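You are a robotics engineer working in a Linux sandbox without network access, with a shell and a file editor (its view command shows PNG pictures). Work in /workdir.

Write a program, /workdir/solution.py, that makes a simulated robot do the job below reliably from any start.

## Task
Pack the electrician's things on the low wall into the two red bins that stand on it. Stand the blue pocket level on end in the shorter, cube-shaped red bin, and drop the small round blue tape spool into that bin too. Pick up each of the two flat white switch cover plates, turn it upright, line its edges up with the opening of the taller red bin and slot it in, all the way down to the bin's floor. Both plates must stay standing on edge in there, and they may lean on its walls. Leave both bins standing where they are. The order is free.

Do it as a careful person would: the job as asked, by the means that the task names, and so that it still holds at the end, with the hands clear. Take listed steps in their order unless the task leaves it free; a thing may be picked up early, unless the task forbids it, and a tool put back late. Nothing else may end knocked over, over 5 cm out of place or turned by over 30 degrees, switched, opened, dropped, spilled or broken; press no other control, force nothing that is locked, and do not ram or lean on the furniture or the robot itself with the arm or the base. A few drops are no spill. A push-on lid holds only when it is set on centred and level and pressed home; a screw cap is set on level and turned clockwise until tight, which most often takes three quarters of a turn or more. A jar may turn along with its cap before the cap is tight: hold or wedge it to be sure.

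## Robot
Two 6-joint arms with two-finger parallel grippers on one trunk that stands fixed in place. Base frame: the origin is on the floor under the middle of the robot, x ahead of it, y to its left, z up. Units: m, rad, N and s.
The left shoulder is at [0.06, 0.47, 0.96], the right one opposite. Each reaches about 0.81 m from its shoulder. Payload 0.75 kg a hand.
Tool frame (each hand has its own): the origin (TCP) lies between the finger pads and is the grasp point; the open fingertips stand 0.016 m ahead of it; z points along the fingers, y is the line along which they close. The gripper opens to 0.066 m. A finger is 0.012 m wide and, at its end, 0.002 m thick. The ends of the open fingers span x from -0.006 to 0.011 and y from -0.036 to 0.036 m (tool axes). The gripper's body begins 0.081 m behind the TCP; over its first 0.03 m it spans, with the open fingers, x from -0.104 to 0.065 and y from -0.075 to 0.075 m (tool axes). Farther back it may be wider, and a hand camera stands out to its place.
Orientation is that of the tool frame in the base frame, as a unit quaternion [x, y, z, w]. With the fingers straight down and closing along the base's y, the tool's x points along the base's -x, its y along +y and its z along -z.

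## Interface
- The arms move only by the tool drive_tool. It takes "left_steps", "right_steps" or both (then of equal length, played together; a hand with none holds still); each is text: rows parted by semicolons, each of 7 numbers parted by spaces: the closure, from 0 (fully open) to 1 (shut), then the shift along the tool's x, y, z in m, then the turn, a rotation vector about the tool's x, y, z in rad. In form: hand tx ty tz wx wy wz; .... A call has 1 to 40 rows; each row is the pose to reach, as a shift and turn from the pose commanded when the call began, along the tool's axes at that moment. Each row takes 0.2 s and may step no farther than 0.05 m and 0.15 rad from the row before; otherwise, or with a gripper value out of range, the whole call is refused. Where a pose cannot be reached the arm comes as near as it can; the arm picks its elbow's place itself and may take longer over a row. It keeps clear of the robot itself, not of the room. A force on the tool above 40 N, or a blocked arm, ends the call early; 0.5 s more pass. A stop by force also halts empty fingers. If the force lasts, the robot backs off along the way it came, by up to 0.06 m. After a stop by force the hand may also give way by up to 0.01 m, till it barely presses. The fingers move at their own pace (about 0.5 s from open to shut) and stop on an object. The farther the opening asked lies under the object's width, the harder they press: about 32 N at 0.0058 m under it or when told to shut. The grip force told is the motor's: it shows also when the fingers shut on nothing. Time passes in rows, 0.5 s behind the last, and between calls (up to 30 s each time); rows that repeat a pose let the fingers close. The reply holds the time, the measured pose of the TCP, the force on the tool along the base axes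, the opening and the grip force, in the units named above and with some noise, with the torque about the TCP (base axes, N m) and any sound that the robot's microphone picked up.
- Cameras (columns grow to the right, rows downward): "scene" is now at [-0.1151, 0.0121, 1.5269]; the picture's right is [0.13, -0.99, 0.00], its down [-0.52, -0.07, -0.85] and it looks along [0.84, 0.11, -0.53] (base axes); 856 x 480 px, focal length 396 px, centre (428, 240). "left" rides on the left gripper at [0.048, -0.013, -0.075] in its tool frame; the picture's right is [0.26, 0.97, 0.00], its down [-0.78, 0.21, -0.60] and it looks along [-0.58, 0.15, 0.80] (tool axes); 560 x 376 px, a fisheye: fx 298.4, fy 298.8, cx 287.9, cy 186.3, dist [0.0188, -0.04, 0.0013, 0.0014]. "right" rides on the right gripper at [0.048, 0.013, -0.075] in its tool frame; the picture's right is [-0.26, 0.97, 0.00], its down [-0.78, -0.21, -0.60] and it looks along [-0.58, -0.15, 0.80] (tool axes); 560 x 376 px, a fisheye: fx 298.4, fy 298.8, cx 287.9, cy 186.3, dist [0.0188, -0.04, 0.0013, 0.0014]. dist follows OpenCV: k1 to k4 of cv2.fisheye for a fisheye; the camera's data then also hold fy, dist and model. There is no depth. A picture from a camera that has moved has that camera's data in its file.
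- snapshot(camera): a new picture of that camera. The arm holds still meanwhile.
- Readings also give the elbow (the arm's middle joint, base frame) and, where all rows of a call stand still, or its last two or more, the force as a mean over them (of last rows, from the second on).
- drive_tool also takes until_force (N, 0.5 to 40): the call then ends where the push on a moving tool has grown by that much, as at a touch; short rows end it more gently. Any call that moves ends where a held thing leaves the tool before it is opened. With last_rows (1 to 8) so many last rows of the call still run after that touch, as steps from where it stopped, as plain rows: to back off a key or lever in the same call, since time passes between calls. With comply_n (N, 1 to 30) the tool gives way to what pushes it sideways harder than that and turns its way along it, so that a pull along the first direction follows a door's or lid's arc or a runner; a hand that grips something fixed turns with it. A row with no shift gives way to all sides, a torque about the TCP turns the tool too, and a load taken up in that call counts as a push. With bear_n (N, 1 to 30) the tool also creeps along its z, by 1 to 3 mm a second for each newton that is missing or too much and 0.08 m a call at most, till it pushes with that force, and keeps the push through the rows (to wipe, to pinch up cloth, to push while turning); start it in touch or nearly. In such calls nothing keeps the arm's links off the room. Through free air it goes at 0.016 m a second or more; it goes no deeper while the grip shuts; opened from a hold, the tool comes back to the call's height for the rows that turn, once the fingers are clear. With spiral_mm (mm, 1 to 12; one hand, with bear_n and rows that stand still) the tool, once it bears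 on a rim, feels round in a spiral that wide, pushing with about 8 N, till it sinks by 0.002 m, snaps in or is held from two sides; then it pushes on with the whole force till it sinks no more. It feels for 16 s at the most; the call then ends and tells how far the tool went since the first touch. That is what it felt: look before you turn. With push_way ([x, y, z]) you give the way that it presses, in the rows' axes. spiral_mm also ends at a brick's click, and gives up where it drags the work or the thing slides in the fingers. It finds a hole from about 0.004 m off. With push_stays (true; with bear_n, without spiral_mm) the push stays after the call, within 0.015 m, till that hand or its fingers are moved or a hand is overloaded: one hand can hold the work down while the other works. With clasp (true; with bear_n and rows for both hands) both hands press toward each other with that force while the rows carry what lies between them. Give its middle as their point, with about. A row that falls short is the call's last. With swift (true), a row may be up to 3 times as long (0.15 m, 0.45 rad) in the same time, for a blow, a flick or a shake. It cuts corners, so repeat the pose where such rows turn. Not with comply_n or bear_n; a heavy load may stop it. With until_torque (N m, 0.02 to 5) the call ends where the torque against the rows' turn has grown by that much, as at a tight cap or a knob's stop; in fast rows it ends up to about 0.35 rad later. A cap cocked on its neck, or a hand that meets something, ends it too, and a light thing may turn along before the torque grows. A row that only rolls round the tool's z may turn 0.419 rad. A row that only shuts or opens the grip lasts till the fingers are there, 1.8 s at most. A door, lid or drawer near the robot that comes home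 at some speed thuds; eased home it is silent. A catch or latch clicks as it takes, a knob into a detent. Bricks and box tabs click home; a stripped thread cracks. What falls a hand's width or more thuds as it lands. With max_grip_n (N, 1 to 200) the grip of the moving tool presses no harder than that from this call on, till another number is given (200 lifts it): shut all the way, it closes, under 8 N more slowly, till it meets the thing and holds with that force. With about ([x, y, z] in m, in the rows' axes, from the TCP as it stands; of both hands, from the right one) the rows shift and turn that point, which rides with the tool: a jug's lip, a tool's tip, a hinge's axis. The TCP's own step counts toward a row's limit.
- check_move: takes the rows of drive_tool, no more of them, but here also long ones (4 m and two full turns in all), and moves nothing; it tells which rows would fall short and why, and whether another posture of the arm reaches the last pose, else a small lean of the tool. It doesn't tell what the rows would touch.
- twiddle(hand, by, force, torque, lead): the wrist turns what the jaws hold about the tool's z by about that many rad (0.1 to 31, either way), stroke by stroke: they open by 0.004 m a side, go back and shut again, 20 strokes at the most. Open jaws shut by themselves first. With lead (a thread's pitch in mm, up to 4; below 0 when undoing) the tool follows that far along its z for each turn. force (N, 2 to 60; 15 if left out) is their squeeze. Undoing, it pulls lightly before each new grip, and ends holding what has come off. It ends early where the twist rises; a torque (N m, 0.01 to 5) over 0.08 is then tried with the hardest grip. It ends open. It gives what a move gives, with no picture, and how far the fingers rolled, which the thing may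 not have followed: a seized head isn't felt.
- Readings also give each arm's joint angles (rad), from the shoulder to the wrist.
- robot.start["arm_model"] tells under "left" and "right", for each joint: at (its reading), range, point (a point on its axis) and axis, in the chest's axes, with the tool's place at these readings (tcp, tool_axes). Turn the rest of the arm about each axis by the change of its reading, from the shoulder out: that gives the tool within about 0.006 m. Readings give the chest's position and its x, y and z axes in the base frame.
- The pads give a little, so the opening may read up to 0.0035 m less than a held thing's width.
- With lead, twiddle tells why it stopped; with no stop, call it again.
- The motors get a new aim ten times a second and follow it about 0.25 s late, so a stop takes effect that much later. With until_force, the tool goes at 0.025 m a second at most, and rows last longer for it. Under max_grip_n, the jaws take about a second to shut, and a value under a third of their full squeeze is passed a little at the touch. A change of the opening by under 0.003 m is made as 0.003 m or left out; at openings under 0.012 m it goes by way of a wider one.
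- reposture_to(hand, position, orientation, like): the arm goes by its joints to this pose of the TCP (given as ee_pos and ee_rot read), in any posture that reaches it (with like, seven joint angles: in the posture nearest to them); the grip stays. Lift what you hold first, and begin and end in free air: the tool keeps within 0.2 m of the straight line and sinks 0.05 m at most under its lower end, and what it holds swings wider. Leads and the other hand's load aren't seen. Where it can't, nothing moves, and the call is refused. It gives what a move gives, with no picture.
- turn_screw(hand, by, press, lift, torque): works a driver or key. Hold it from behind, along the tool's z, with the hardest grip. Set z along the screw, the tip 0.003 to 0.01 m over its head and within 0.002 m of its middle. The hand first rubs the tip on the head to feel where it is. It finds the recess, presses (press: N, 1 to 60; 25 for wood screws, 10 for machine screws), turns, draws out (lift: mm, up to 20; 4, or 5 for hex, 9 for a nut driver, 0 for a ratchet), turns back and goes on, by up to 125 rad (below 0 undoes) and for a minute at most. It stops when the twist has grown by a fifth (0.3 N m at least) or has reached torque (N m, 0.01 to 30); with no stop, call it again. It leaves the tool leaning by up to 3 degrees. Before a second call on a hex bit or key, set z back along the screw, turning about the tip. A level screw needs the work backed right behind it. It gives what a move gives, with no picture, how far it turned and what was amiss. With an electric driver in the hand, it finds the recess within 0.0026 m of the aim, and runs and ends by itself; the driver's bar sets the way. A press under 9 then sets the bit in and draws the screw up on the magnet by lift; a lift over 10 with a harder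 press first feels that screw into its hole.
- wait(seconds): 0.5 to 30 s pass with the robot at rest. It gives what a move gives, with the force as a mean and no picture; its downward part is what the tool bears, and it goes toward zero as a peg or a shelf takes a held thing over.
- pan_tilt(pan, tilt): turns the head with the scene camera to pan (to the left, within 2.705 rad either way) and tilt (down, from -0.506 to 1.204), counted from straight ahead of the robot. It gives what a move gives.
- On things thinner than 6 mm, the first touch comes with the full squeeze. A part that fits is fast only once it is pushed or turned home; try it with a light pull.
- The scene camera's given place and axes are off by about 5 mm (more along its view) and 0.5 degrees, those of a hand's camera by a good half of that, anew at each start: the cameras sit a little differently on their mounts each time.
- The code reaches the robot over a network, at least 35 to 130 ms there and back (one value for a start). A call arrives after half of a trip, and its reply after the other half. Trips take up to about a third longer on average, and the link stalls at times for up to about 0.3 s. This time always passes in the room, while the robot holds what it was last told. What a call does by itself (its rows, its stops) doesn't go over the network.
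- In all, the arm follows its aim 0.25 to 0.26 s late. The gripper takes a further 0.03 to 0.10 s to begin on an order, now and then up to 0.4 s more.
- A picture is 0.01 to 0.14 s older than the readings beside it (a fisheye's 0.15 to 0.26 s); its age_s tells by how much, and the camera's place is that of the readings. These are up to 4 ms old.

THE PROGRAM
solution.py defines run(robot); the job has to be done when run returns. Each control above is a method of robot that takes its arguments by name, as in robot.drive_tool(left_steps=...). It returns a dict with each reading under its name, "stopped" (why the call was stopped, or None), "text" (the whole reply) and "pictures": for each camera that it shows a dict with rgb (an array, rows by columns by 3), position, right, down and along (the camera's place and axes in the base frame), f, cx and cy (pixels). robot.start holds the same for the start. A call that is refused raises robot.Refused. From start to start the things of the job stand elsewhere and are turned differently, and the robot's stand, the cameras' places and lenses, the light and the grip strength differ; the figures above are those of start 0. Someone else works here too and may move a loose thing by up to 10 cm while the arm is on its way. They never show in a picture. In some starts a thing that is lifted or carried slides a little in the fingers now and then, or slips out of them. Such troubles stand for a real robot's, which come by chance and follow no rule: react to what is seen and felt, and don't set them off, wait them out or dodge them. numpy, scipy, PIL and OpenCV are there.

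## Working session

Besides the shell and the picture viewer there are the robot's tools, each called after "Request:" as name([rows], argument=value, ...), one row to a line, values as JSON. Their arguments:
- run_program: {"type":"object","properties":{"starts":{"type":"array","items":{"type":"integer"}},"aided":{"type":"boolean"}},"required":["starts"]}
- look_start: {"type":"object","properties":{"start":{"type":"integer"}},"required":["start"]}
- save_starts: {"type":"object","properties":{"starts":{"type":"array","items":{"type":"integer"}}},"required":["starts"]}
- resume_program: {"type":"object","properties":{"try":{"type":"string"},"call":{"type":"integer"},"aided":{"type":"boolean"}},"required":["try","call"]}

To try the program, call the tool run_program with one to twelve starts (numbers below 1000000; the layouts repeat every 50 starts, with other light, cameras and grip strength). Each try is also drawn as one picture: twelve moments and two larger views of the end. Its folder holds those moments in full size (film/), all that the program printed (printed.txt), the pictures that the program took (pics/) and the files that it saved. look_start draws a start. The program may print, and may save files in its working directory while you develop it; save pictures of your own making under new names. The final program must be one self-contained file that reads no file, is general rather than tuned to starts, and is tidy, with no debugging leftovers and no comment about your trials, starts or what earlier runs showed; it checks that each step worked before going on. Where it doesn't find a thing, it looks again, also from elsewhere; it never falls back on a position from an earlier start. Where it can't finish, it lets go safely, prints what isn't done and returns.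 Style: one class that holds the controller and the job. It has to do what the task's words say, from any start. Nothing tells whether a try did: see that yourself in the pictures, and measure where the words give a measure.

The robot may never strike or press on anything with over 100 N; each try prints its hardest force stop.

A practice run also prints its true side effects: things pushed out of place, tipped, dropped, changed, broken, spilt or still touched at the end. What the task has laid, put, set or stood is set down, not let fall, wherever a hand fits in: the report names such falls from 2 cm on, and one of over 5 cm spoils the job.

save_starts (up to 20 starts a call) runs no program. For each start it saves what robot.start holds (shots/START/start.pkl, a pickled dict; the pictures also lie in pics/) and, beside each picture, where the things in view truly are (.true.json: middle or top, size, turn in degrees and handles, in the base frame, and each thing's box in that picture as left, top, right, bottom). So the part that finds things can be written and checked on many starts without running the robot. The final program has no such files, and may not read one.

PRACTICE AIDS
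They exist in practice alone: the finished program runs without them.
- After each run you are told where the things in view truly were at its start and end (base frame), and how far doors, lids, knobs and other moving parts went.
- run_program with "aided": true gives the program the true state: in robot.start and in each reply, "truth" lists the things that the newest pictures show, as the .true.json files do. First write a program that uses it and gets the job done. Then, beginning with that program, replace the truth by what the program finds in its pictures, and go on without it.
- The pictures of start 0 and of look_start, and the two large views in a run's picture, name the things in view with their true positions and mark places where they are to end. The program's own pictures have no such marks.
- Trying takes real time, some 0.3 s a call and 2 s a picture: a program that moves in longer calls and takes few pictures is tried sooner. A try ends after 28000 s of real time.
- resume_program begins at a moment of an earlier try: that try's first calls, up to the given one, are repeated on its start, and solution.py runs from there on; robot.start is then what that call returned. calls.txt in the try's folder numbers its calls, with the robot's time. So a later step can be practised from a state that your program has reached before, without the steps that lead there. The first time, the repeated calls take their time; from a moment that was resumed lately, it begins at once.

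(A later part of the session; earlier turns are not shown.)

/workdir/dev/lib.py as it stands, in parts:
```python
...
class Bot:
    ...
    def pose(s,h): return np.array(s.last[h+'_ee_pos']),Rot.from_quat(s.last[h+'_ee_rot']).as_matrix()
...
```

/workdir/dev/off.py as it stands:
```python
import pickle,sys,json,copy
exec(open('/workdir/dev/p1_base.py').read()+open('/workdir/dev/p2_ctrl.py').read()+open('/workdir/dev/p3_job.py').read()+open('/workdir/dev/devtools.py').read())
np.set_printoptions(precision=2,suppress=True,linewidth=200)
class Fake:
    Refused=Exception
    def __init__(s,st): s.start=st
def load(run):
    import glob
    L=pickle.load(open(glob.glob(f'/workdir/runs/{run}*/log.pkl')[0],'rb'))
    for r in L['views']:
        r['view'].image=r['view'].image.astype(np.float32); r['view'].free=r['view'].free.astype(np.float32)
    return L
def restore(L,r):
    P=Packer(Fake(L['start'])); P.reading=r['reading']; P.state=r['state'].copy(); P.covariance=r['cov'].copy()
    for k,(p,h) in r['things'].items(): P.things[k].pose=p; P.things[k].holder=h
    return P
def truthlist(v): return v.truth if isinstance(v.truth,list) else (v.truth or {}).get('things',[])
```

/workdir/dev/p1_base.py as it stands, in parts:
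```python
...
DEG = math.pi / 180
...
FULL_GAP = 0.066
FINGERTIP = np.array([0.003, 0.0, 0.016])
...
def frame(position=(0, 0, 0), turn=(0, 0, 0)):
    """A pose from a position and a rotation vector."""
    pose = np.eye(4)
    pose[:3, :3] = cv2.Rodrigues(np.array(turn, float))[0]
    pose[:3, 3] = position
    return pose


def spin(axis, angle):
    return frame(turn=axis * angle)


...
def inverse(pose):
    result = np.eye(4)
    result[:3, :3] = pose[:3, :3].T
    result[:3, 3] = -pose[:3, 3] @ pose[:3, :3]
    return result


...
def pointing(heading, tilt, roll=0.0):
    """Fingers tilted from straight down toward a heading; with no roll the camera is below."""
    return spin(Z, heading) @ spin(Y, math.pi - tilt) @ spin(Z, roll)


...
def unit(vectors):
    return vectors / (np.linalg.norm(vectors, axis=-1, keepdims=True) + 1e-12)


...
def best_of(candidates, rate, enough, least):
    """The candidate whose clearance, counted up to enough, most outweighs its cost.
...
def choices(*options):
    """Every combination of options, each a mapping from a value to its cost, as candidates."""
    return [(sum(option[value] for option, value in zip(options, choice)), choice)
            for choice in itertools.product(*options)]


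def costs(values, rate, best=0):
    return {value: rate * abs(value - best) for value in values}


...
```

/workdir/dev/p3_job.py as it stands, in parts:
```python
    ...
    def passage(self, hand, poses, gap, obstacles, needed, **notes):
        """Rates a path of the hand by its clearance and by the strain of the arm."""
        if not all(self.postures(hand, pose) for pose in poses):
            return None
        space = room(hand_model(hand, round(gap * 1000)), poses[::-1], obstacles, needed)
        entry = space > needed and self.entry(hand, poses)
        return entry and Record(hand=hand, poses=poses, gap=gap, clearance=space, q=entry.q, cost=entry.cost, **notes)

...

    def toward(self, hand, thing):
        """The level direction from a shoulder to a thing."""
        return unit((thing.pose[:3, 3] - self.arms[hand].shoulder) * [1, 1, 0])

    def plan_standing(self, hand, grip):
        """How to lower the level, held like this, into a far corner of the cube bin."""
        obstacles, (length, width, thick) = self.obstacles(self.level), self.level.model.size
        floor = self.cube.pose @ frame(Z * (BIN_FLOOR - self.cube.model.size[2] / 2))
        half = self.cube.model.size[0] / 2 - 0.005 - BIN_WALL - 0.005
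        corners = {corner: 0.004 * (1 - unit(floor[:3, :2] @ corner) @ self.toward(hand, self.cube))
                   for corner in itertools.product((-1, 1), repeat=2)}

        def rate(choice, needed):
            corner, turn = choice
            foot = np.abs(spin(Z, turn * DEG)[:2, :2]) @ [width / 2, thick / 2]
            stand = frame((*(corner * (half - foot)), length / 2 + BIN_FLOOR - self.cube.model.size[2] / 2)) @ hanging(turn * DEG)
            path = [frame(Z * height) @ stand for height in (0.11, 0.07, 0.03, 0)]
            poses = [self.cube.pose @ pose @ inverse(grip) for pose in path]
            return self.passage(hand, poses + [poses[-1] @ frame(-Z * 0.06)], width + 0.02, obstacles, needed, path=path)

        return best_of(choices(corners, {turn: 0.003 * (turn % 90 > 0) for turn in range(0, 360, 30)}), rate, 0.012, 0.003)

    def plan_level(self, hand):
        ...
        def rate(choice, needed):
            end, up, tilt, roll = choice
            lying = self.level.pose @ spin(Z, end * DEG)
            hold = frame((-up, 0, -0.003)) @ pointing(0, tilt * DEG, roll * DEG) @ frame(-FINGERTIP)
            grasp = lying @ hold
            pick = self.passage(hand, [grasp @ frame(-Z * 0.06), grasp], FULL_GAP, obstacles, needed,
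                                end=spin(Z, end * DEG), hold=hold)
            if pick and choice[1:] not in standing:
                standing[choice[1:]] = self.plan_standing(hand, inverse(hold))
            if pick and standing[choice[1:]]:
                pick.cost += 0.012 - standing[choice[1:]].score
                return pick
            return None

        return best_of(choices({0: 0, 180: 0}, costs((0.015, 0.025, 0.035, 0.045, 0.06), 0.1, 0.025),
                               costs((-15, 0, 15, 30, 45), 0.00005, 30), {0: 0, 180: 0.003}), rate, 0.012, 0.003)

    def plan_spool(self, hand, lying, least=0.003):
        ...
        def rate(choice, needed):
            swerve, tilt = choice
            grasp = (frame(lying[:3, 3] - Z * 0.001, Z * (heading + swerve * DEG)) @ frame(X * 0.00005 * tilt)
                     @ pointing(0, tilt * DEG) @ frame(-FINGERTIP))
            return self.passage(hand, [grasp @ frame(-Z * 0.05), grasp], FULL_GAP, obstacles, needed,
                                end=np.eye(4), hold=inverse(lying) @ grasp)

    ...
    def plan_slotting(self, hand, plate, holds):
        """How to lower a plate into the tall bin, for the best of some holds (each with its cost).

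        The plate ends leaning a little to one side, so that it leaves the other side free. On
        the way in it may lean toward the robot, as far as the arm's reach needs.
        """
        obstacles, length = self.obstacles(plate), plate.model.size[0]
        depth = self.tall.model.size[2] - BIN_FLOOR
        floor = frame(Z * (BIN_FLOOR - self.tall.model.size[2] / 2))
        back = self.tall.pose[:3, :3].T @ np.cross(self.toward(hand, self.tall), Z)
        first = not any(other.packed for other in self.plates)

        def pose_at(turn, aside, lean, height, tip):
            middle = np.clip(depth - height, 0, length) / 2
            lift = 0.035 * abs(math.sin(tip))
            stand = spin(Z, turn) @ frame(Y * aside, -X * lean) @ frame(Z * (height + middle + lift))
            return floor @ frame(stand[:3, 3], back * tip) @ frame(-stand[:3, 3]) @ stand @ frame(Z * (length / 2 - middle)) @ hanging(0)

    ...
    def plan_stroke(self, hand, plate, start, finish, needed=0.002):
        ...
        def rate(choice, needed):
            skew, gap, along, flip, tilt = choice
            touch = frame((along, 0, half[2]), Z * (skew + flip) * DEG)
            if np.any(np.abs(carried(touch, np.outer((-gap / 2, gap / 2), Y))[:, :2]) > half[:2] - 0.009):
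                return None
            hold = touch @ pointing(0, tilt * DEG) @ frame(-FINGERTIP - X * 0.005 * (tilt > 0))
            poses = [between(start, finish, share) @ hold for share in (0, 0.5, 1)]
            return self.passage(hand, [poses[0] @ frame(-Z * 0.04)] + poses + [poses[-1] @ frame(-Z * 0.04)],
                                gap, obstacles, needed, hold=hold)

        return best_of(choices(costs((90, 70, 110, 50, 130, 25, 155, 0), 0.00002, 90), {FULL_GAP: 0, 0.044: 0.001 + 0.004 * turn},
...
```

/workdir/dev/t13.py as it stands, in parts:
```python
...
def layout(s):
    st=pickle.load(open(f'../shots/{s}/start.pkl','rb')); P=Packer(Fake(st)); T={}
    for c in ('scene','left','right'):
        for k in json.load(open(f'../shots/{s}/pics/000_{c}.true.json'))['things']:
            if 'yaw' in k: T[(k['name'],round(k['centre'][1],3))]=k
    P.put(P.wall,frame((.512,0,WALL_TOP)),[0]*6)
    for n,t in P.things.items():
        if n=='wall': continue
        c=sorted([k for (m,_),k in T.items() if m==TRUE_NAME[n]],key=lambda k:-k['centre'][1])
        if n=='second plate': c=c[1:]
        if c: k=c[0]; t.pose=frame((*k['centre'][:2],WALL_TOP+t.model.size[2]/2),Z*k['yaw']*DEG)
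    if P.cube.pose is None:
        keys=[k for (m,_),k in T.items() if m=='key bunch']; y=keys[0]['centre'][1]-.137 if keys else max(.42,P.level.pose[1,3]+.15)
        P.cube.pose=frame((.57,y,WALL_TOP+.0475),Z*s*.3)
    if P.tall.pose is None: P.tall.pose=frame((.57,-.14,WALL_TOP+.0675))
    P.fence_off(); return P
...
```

```bash
cd /workdir/dev; python3 - <<'E'
s=open('p3_job.py').read()
s=s.replace('''    def toward(self, hand, thing):
        """The level direction from a shoulder to a thing."""
        return unit((thing.pose[:3, 3] - self.arms[hand].shoulder) * [1, 1, 0])
''','''    def toward(self, hand, pose):
        """The level direction from a shoulder to a pose."""
        return unit((pose[:3, 3] - self.arms[hand].shoulder) * [1, 1, 0])

    def stand_off(self, hand, pose, shift):
        """A shifted tool pose that leans toward the robot as far as the arm's reach needs."""
        back, arm = np.cross(self.toward(hand, pose), Z), self.arms[hand]
        for lean in range(0, 21, 4):
            moved = frame(pose[:3, 3] + shift, back * lean * DEG) @ frame(-pose[:3, 3]) @ pose
            if np.linalg.norm(moved[:3, 3] - moved[:3, 2] * arm.palm - arm.shoulder) < 0.965 * (arm.upper + arm.fore):
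                break
        return moved
''')
s=s.replace("self.toward(hand, self.cube)","self.toward(hand, self.cube.pose)").replace("self.toward(hand, self.tall)","self.toward(hand, self.tall.pose)")
s=s.replace('''            end, up, tilt, roll = choice
            lying = self.level.pose @ spin(Z, end * DEG)
            hold = frame((-up, 0, -0.003)) @ pointing(0, tilt * DEG, roll * DEG) @ frame(-FINGERTIP)
            grasp = lying @ hold
            pick = self.passage(hand, [grasp @ frame(-Z * 0.06), grasp], FULL_GAP, obstacles, needed,
                                end=spin(Z, end * DEG), hold=hold)
            if pick and choice[1:] not in standing:
                standing[choice[1:]] = self.plan_standing(hand, inverse(hold))
            if pick and standing[choice[1:]]:
                pick.cost += 0.012 - standing[choice[1:]].score
                return pick
            return None

        return best_of(choices({0: 0, 180: 0}, costs((0.015, 0.025, 0.035, 0.045, 0.06), 0.1, 0.025),
                               costs((-15, 0, 15, 30, 45), 0.00005, 30), {0: 0, 180: 0.003}), rate, 0.012, 0.003)
''','''            end, cant, up, tilt, roll = choice
            hold = frame((-up, 0, 0.0002 * abs(cant) - 0.003)) @ pointing(0, tilt * DEG, roll * DEG) @ frame(-FINGERTIP)
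            canted = spin(Z, end * DEG) @ spin(X, cant * DEG)
            grasp = self.level.pose @ canted @ hold
            pick = self.passage(hand, [self.stand_off(hand, grasp, -0.06 * grasp[:3, 2]), grasp], FULL_GAP, obstacles,
                                needed, end=spin(Z, end * DEG), hold=spin(X, cant * DEG) @ hold)
            if pick and choice[2:] not in standing:
                standing[choice[2:]] = self.plan_standing(hand, inverse(hold))
            if pick and standing[choice[2:]]:
                pick.cost += 0.012 - standing[choice[2:]].score
                return pick
            return None

        return best_of(choices({0: 0, 180: 0}, costs((0, -6, 6, -12, 12), 0.0003),
                               costs((0.015, 0.025, 0.035, 0.045, 0.06), 0.1, 0.025),
                               costs((0, 15, 30, 45), 0.00005, 30), {0: 0, 180: 0.003}), rate, 0.012, 0.003)
''')
s=s.replace("[grasp @ frame(-Z * 0.05), grasp], FULL_GAP, obstacles, needed,\n","[self.stand_off(hand, grasp, -0.05 * grasp[:3, 2]), grasp], FULL_GAP, obstacles, needed,\n")
s=s.replace('''            return self.passage(hand, [poses[0] @ frame(-Z * 0.04)] + poses + [poses[-1] @ frame(-Z * 0.04)],
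                                gap, obstacles, needed, hold=hold)
''','''            above = [self.stand_off(hand, pose, Z * 0.04) for pose in poses[::2]]
            return self.passage(hand, [above[0], *poses, above[1]], gap, obstacles, needed, hold=hold)
''')
open('p3_job.py','w').write(s)
E
sed -i "s/if 'yaw' in k: T/if 'yaw' in k and 'centre' in k: T/" t13.py
(python3 t13.py l $(seq 0 29) > /tmp/l.txt &  timeout 500 python3 t13.py p $(seq 0 29) > /tmp/p.txt; wait); grep -v spool /tmp/l.txt | paste - - | cut -c1-190; paste - - - < /tmp/p.txt | sed 's/np.float64//g; s/array//g; s/  */ /g'
```

```text
== start 0	  level 0.9s up 0.035 tilt 15 cam -1.0 cl 0.014 q [ 0.59  0.72  0.86 -0.29  1.4   1.79] stand cl 0.017 [ 0.21 -0.01  1.93  1.21 -0.22  2.  ]
== start 1	  level 0.3s up 0.025 tilt 30 cam -0.9 cl 0.013 q [ 0.2   0.8   0.8   0.54  1.54 -1.99] stand cl 0.013 [ 0.31  0.09  1.65 -0.93  0.67 -1.99]
  RELAY (np.float64(0.010257359312880743), array([ 0.89,  0.8 ,  0.96, -0.77,  1.05,  1.31]))	== start 2
  level 0.7s up 0.035 tilt 15 cam -1.0 cl 0.012 q [ 0.61  0.75  0.8  -0.3   1.44  1.95] stand cl 0.017 [ 0.27  0.    1.91  1.41 -0.37  1.85]	== start 3
  level 0.3s up 0.025 tilt 30 cam -0.9 cl 0.013 q [ 0.72  0.79  0.81 -0.55  1.51  1.94] stand cl 0.013 [ 0.28  0.05  1.71 -0.82  0.53 -2.17]	== start 4
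  level 0.1s up 0.025 tilt 30 cam -0.9 cl 0.013 q [ 0.35  0.61  1.13  0.47  1.12 -1.09] stand cl 0.013 [ 0.41  0.59  0.9  -1.05  1.65 -1.62]	  RELAY (np.float64(0.011499999999999955), array(
== start 5	  level 0.8s up 0.035 tilt 15 cam -1.0 cl 0.012 q [ 0.56  0.75  0.8  -0.29  1.53  2.22] stand cl 0.017 [ 0.24 -0.02  1.93  1.3  -0.27  1.93]
== start 6	  level 0.5s up 0.035 tilt 15 cam -1.0 cl 0.012 q [ 0.58  0.79  0.73 -0.3   1.53  2.14] stand cl 0.017 [ 0.37  0.08  1.81  1.59 -0.67  1.76]
== start 7	  level 0.5s up 0.035 tilt 15 cam -1.0 cl 0.012 q [ 0.78  0.78  0.76 -0.3   1.41  1.79] stand cl 0.017 [ 0.44  0.23  1.61 -1.42  1.03 -1.41]
== start 8	  level 0.4s up 0.025 tilt 30 cam -0.9 cl 0.013 q [ 0.64  0.79  0.82 -0.53  1.59  1.94] stand cl 0.013 [ 0.16 -0.03  1.8  -0.53  0.38 -2.53]
== start 9	  level 0.4s up 0.035 tilt 15 cam -1.0 cl 0.012 q [ 0.29  0.53  1.18  0.19  1.22 -1.13] stand cl 0.017 [ 0.46  0.46  1.26 -1.32  1.45 -1.45]
== start 10	  level 0.7s up 0.045 tilt 0 cam -1.0 cl 0.013 q [ 0.47  0.71  0.85 -0.07  1.36  2.26] stand cl 0.009 [ 0.21  0.02  2.06 -2.8   0.53 -0.29]
== start 11	  level 0.5s up 0.025 tilt 30 cam -0.9 cl 0.013 q [ 0.76  0.81  0.78 -0.56  1.5   1.89] stand cl 0.013 [ 0.26  0.05  1.71 -0.8   0.52 -2.19]
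== start 12	  level 0.5s up 0.045 tilt 0 cam -1.0 cl 0.010 q [ 0.32  0.6   1.03  0.    1.51 -0.71] stand cl 0.009 [ 0.41  0.18  1.84  1.21 -0.95  2.14]
== start 13	  level 0.7s up 0.035 tilt 15 cam -1.0 cl 0.012 q [ 0.58  0.78  0.74 -0.29  1.55  1.97] stand cl 0.017 [ 0.27  0.    1.91  1.41 -0.37  1.85]
== start 14	  level 0.9s up 0.035 tilt 15 cam -1.0 cl 0.014 q [ 0.22  0.76  0.78  0.28  1.49 -1.69] stand cl 0.017 [ 0.37  0.89  0.5  -1.36  1.93 -1.67]
== start 15	  level 0.2s up 0.025 tilt 30 cam -0.9 cl 0.013 q [ 0.22  0.62  1.12  0.53  1.3  -1.43] stand cl 0.013 [ 0.4   0.74  0.64 -1.08  1.83 -1.65]
== start 16	  level 0.3s up 0.025 tilt 30 cam -0.9 cl 0.011 q [ 0.74  0.71  0.96 -0.52  1.51  1.65] stand cl 0.013 [ 0.24  0.03  1.73 -0.69  0.45 -2.34]
== start 17	  level 0.1s up 0.025 tilt 30 cam -0.9 cl 0.013 q [ 0.78  0.78  0.85 -0.56  1.45  1.74] stand cl 0.013 [ 0.34  0.13  1.61 -0.98  0.76 -1.91]
== start 18	  level 0.2s up 0.035 tilt 15 cam -1.0 cl 0.014 q [ 0.3   0.45  1.31  0.23  1.25 -1.07] stand cl 0.017 [ 0.44  0.26  1.57 -1.41  1.08 -1.42]
== start 19	  level 0.3s up 0.035 tilt 15 cam -1.0 cl 0.014 q [ 0.29  0.51  1.21  0.26  1.36 -1.38] stand cl 0.017 [ 0.46  0.44  1.29 -1.33  1.41 -1.45]
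== start 20	  level 0.3s up 0.025 tilt 30 cam -0.9 cl 0.012 q [ 0.64  0.76  0.85 -0.49  1.57  2.23] stand cl 0.013 [ 0.41  0.66  0.77 -1.06  1.75 -1.63]
== start 21	  level 0.6s up 0.035 tilt 15 cam -1.0 cl 0.010 q [ 0.26  0.6   1.06  0.25  1.41 -1.29] stand cl 0.017 [ 0.21 -0.01  1.93  1.21 -0.22  2.  ]
== start 22	  level 0.1s up 0.025 tilt 30 cam -0.9 cl 0.013 q [ 0.79  0.78  0.84 -0.54  1.53  1.86] stand cl 0.013 [ 0.32  0.1   1.64 -0.94  0.69 -1.97]
== start 23	  level 0.6s up 0.060 tilt 0 cam -1.0 cl 0.013 q [ 0.5   0.73  0.82 -0.08  1.38  2.36] stand cl 0.017 [ 0.47  0.3   1.61  1.44 -1.21  1.94]
== start 24	  level 0.7s up 0.035 tilt 15 cam -1.0 cl 0.009 q [ 0.64  0.75  0.83 -0.36  1.4   2.19] stand cl 0.017 [ 0.47  0.56  1.09 -1.31  1.57 -1.49]
== start 25	  level 0.5s up 0.025 tilt 15 cam -1.0 cl 0.012 q [ 0.26  0.55  1.15  0.25  1.34 -1.21] stand cl 0.010 [ 0.55  0.64  0.98 -1.29  1.75 -1.47]
== start 26	  level 0.5s up 0.035 tilt 0 cam -1.0 cl 0.010 q [ 0.55  0.63  1.   -0.21  1.5  -0.07] stand cl 0.007 [ 0.53 -0.02  2.15  0.95 -0.82  2.38]
== start 27	  level 0.1s up 0.025 tilt 30 cam -0.9 cl 0.011 q [ 0.59  0.79  0.8  -0.43  1.71  2.31] stand cl 0.013 [ 0.2   0.05  1.71 -0.82  0.53 -2.16]
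== start 28	  level 0.1s up 0.025 tilt 30 cam -0.9 cl 0.013 q [ 0.45  0.3   1.64 -0.55  1.03  1.38] stand cl 0.013 [ 0.09  0.11  1.64 -0.94  0.69 -1.97]
== start 29	  level 0.1s up 0.025 tilt 30 cam -0.9 cl 0.013 q [ 0.67  0.58  1.19 -0.53  1.36  1.6 ] stand cl 0.013 [ 0.4   0.35  1.29 -1.04  1.26 -1.67]
== start 0	 slot 3.7s D 0.609 ((2, 0, -45, -1, -0.006, 4, 0.011, 16), (0.0049), ([0.43, 0.41, 0.92, 0.42, 1.15, 2.46]))	 slot 2.1s D 0.609 ((2, 0, -45, -1, -0.012, 4, 0.006, 16), (0.0017), ([0.44, 0.4 , 0.94, 0.41, 1.14, 2.47]))
== start 1	 slot 4.0s D 0.586 ((1, 0, -30, 1, 0, 4, 0.011, 16), (0.0054), ([0.45, 0.37, 0.89, 0.2 , 1.41, 2.11]))	 slot 2.2s D 0.586 ((2, 0, -30, 1, -0.012, 4, 0.011, 8), (0.0043), ([0.37, 0.53, 0.67, 0.45, 1.49, 2.06]))
== start 2	 slot 0.6s D 0.579 ((1, 0, 0, -1, 0, 4, 0.006, 16), (0.0053), ([ 0.58, 0.33, 0.94, -0.2 , 1.39, -2.11]))	 slot 0.6s D 0.579 ((2, 0, 0, -1, -0.012, 4, 0.001, 8), (0.0065), ([ 0.67, 0.49, 0.75, -0.45, 1.46, -2.05]))
== start 3	 slot 1.0s D 0.624 ((2, 0, -15, -1, 0, 4, 0.006, 16), (0.0063), ([ 0.7 , 0.35, 1.03, -0.28, 1.02, -2.46]))	 slot 1.5s D 0.624 ((2, 0, -15, -1, -0.012, 4, 0.006, 16), (0.004), ([ 0.72, 0.38, 0.99, -0.29, 1.04, -2.44]))
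== start 4	 slot 0.4s D 0.555 ((0, 180, 0, 1, 0, 4, 0.001, 16), (0.0065), ([ 0.43, 0.34, 0.87, -0.04, 1.58, 2. ]))	 slot 0.7s D 0.555 ((0, 0, 0, -1, -0.012, 8, 0.001, 16), (0.0064), ([ 0.46, 0.26, 1.02, -0.08, 1.45, -1.11]))
== start 5	 slot 3.0s D 0.618 ((2, 180, -45, 1, -0.006, 4, 0.011, 16), (0.0041), ([0.52, 0.36, 1.02, 0.35, 1.06, 2.3 ]))	 slot 1.9s D 0.618 ((2, 180, -45, 1, -0.012, 4, 0.006, 16), (0.0017), ([0.51, 0.37, 0.99, 0.36, 1.08, 2.29]))
== start 6	 slot 0.9s D 0.607 ((2, 0, 0, -1, -0.006, 4, 0.001, 8), (0.0058), ([ 0.64, 0.49, 0.75, -0.27, 1.3 , -2.48]))	 slot 1.3s D 0.607 ((2, 0, 0, -1, -0.012, 4, 0.001, 8), (0.0027), ([ 0.65, 0.51, 0.71, -0.27, 1.32, -2.47]))
== start 7	 slot 0.8s D 0.576 ((1, 180, 0, 1, 0, 4, 0.006, 16), (0.0053), ([0.47, 0.35, 0.91, 0.25, 1.45, 1.89]))	 slot 0.8s D 0.576 ((2, 180, 0, 1, -0.012, 4, 0.001, 16), (0.0065), ([0.37, 0.35, 0.99, 0.55, 1.35, 1.72]))
== start 8	 slot 2.9s D 0.642 ((2, 0, 30, -1, -0.006, 4, 0.011, 16), (0.0034), ([ 0.72, 0.44, 0.89, -0.24, 1.05, -2.53]))	 slot 1.6s D 0.642 ((2, 0, 30, -1, -0.012, 4, 0.006, 16), (0.0025), ([ 0.73, 0.46, 0.87, -0.25, 1.06, -2.52]))
== start 9	 slot 0.9s D 0.607 ((2, 0, 0, -1, -0.006, 4, 0.001, 16), (0.0058), ([ 0.69, 0.37, 0.98, -0.47, 1.2 , -2. ]))	 slot 1.3s D 0.607 ((2, 0, 0, -1, -0.012, 4, 0.001, 16), (0.0027), ([ 0.7 , 0.4 , 0.94, -0.47, 1.21, -2. ]))
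== start 10	 slot 0.8s D 0.608 ((2, 180, 0, 1, -0.006, 4, 0.001, 16), (0.0058), ([0.41, 0.39, 0.94, 0.49, 1.24, 1.95]))	 slot 1.6s D 0.608 ((2, 180, 0, 1, -0.012, 4, 0.001, 16), (0.0027), ([0.41, 0.42, 0.9 , 0.49, 1.26, 1.95]))
== start 11	 slot 2.2s D 0.656 ((3, 180, 0, 1, -0.006, 4, 0.016, 16), (0.0059), ([0.51, 0.45, 1. , 0.72, 0.91, 1.98]))	 slot 1.4s D 0.656 ((3, 180, 0, 1, -0.012, 4, 0.016, 16), (0.0058), ([0.51, 0.47, 0.97, 0.72, 0.93, 1.98]))
== start 12	 slot 2.4s D 0.648 ((2, 180, -55, 1, -0.006, 4, 0.011, 24), (0.0034), ([0.61, 0.31, 1.16, 0.34, 0.79, 2.37]))	 slot 2.1s D 0.648 ((3, 180, -55, 1, -0.012, 8, 0.025, 8), (0.002), ([0.61, 0.45, 0.96, 0.41, 0.88, 2.37]))
== start 13	 slot 1.1s D 0.596 ((2, 180, 0, -1, -0.006, 4, 0.001, 8), (0.0058), ([ 0.65, 0.53, 0.67, -0.43, 1.47, -2.12]))	 slot 1.5s D 0.596 ((2, 180, 0, -1, -0.012, 4, 0.001, 16), (0.0027), ([ 0.67, 0.35, 1.02, -0.49, 1.2 , -1.98]))
== start 14	 slot 2.3s D 0.657 ((3, 0, -45, 1, 0, 4, 0.025, 8), (0.0045), ([0.57, 0.59, 0.72, 0.54, 1.1 , 2.27]))	 slot 1.7s D 0.657 ((3, 0, -45, 1, -0.006, 4, 0.025, 8), (0.0039), ([0.56, 0.61, 0.67, 0.54, 1.12, 2.27]))
== start 15	 slot 2.6s D 0.629 ((3, 180, 0, 1, -0.006, 4, 0.016, 16), (0.0059), ([0.37, 0.46, 0.96, 0.83, 1.17, 1.7 ]))	 slot 1.6s D 0.629 ((2, 180, 0, 1, -0.012, 8, 0.006, 16), (0.003), ([0.46, 0.4 , 0.95, 0.47, 1.18, 1.89]))
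== start 16	 slot 0.9s D 0.614 ((2, 0, -15, -1, 0, 4, 0.006, 8), (0.0064), ([ 0.64, 0.5 , 0.73, -0.23, 1.29, -2.55]))	 slot 1.5s D 0.614 ((2, 0, -15, -1, -0.012, 4, 0.006, 8), (0.004), ([ 0.66, 0.54, 0.66, -0.24, 1.33, -2.53]))
== start 17	 slot 0.9s D 0.596 ((2, 180, 0, -1, -0.006, 4, 0.001, 8), (0.0058), ([ 0.54, 0.42, 0.87, -0.24, 1.24, -2.54]))	 slot 1.4s D 0.596 ((2, 180, 0, -1, -0.012, 4, 0.001, 8), (0.0027), ([ 0.55, 0.44, 0.84, -0.24, 1.25, -2.53]))
== start 18	 slot 0.8s D 0.618 ((2, 180, 0, -1, -0.006, 4, 0.001, 16), (0.0058), ([ 0.75, 0.41, 0.93, -0.45, 1.19, -2.08]))	 slot 1.5s D 0.618 ((2, 180, 0, -1, -0.012, 8, 0.001, 8), (0.0021), ([ 0.71, 0.51, 0.72, -0.35, 1.34, -2.18]))
== start 19	 slot 0.6s D 0.583 ((1, 180, 0, -1, 0, 4, 0.006, 16), (0.0053), ([ 0.59, 0.35, 0.91, -0.2 , 1.4 , -2.11]))	 slot 0.6s D 0.583 ((2, 180, 0, -1, -0.012, 4, 0.001, 8), (0.0065), ([ 0.68, 0.51, 0.71, -0.45, 1.48, -2.05]))
== start 20	 slot 2.6s D 0.623 ((2, 180, -45, -1, -0.006, 4, 0.011, 16), (0.0049), ([0.51, 0.44, 0.88, 0.35, 1.12, 2.6 ]))	 slot 1.7s D 0.623 ((2, 180, -45, -1, -0.012, 4, 0.006, 16), (0.0017), ([0.52, 0.43, 0.9 , 0.35, 1.11, 2.61]))
== start 21	 slot 0.9s D 0.583 ((1, 180, 15, 1, 0, 4, 0.001, 16), (0.0052), ([0.54, 0.33, 0.95, 0.06, 1.31, 2.65]))	 slot 1.2s D 0.583 ((1, 180, 15, 1, -0.012, 4, 0.001, 16), (0.004), ([0.52, 0.36, 0.91, 0.07, 1.33, 2.63]))
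== start 22	 slot 3.7s D 0.605 ((2, 0, -45, -1, -0.006, 4, 0.011, 16), (0.0049), ([0.43, 0.42, 0.91, 0.44, 1.19, 2.39]))	 slot 2.0s D 0.605 ((2, 0, -45, -1, -0.012, 4, 0.006, 16), (0.0017), ([0.44, 0.4 , 0.94, 0.44, 1.17, 2.4 ]))
== start 23	 slot 1.4s D 0.565 ((1, 0, 0, 1, 0, 4, 0.006, 8), (0.0053), ([0.47, 0.49, 0.66, 0.17, 1.64, 2.27]))	 slot 0.7s D 0.565 ((1, 0, 0, 1, -0.012, 4, 0.001, 16), (0.0065), ([0.45, 0.3 , 0.99, 0.18, 1.36, 2.2 ]))
== start 24	 slot 1.7s D 0.579 ((1, 180, -30, -1, 0, 4, 0.001, 16), (0.0051), ([ 0.51, 0.31, 0.98, -0.06, 1.31, -2.63]))	 slot 1.4s D 0.579 ((1, 180, -30, -1, -0.012, 4, 0.001, 16), (0.0041), ([ 0.54, 0.34, 0.94, -0.08, 1.32, -2.6 ]))
== start 25	 slot 1.0s D 0.583 ((1, 180, 15, 1, 0, 4, 0.001, 16), (0.0052), ([0.52, 0.34, 0.95, 0.02, 1.31, 2.78]))	 slot 1.2s D 0.583 ((1, 180, 15, 1, -0.012, 4, 0.001, 16), (0.004), ([0.5 , 0.36, 0.91, 0.03, 1.32, 2.75]))
== start 26	 slot 2.4s D 0.645 ((2, 180, 45, -1, -0.006, 4, 0.011, 16), (0.0041), ([ 0.66, 0.44, 0.89, -0.15, 1.02, -2.72]))	 slot 1.6s D 0.645 ((2, 180, 45, -1, -0.012, 4, 0.006, 16), (0.0017), ([ 0.67, 0.45, 0.87, -0.16, 1.03, -2.71]))
== start 27	 slot 2.4s D 0.696 ((3, 180, 0, 1, -0.006, 4, 0.016, 16), (0.0059), ([0.73, 0.53, 0.89, 0.13, 0.66, 2.86]))	 slot 1.4s D 0.696 ((3, 180, 0, 1, -0.012, 4, 0.016, 24), (0.0058), ([0.71, 0.41, 1.17, 0.26, 0.37, 2.72]))
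== start 28	 slot 1.8s D 0.724 ((4, 180, -45, 1, 0, 4, 0.038, 8), (0.0051), ([0.74, 0.68, 0.73, 0.29, 0.57, 2.73]))	 slot 1.5s D 0.724 ((4, 180, -45, 1, -0.006, 4, 0.038, 8), (0.0055), ([0.73, 0.69, 0.71, 0.31, 0.58, 2.71]))
== start 29	 slot 2.3s D 0.680 ((3, 180, 55, -1, -0.006, 4, 0.025, 16), (0.0044), ([ 0.84, 0.52, 0.9 , -0.61, 0.85, -2.17]))	 slot 1.6s D 0.680 ((3, 180, 55, -1, -0.012, 8, 0.025, 16), (0.002), ([ 0.81, 0.46, 1.02, -0.57, 0.74, -2.15]))
```

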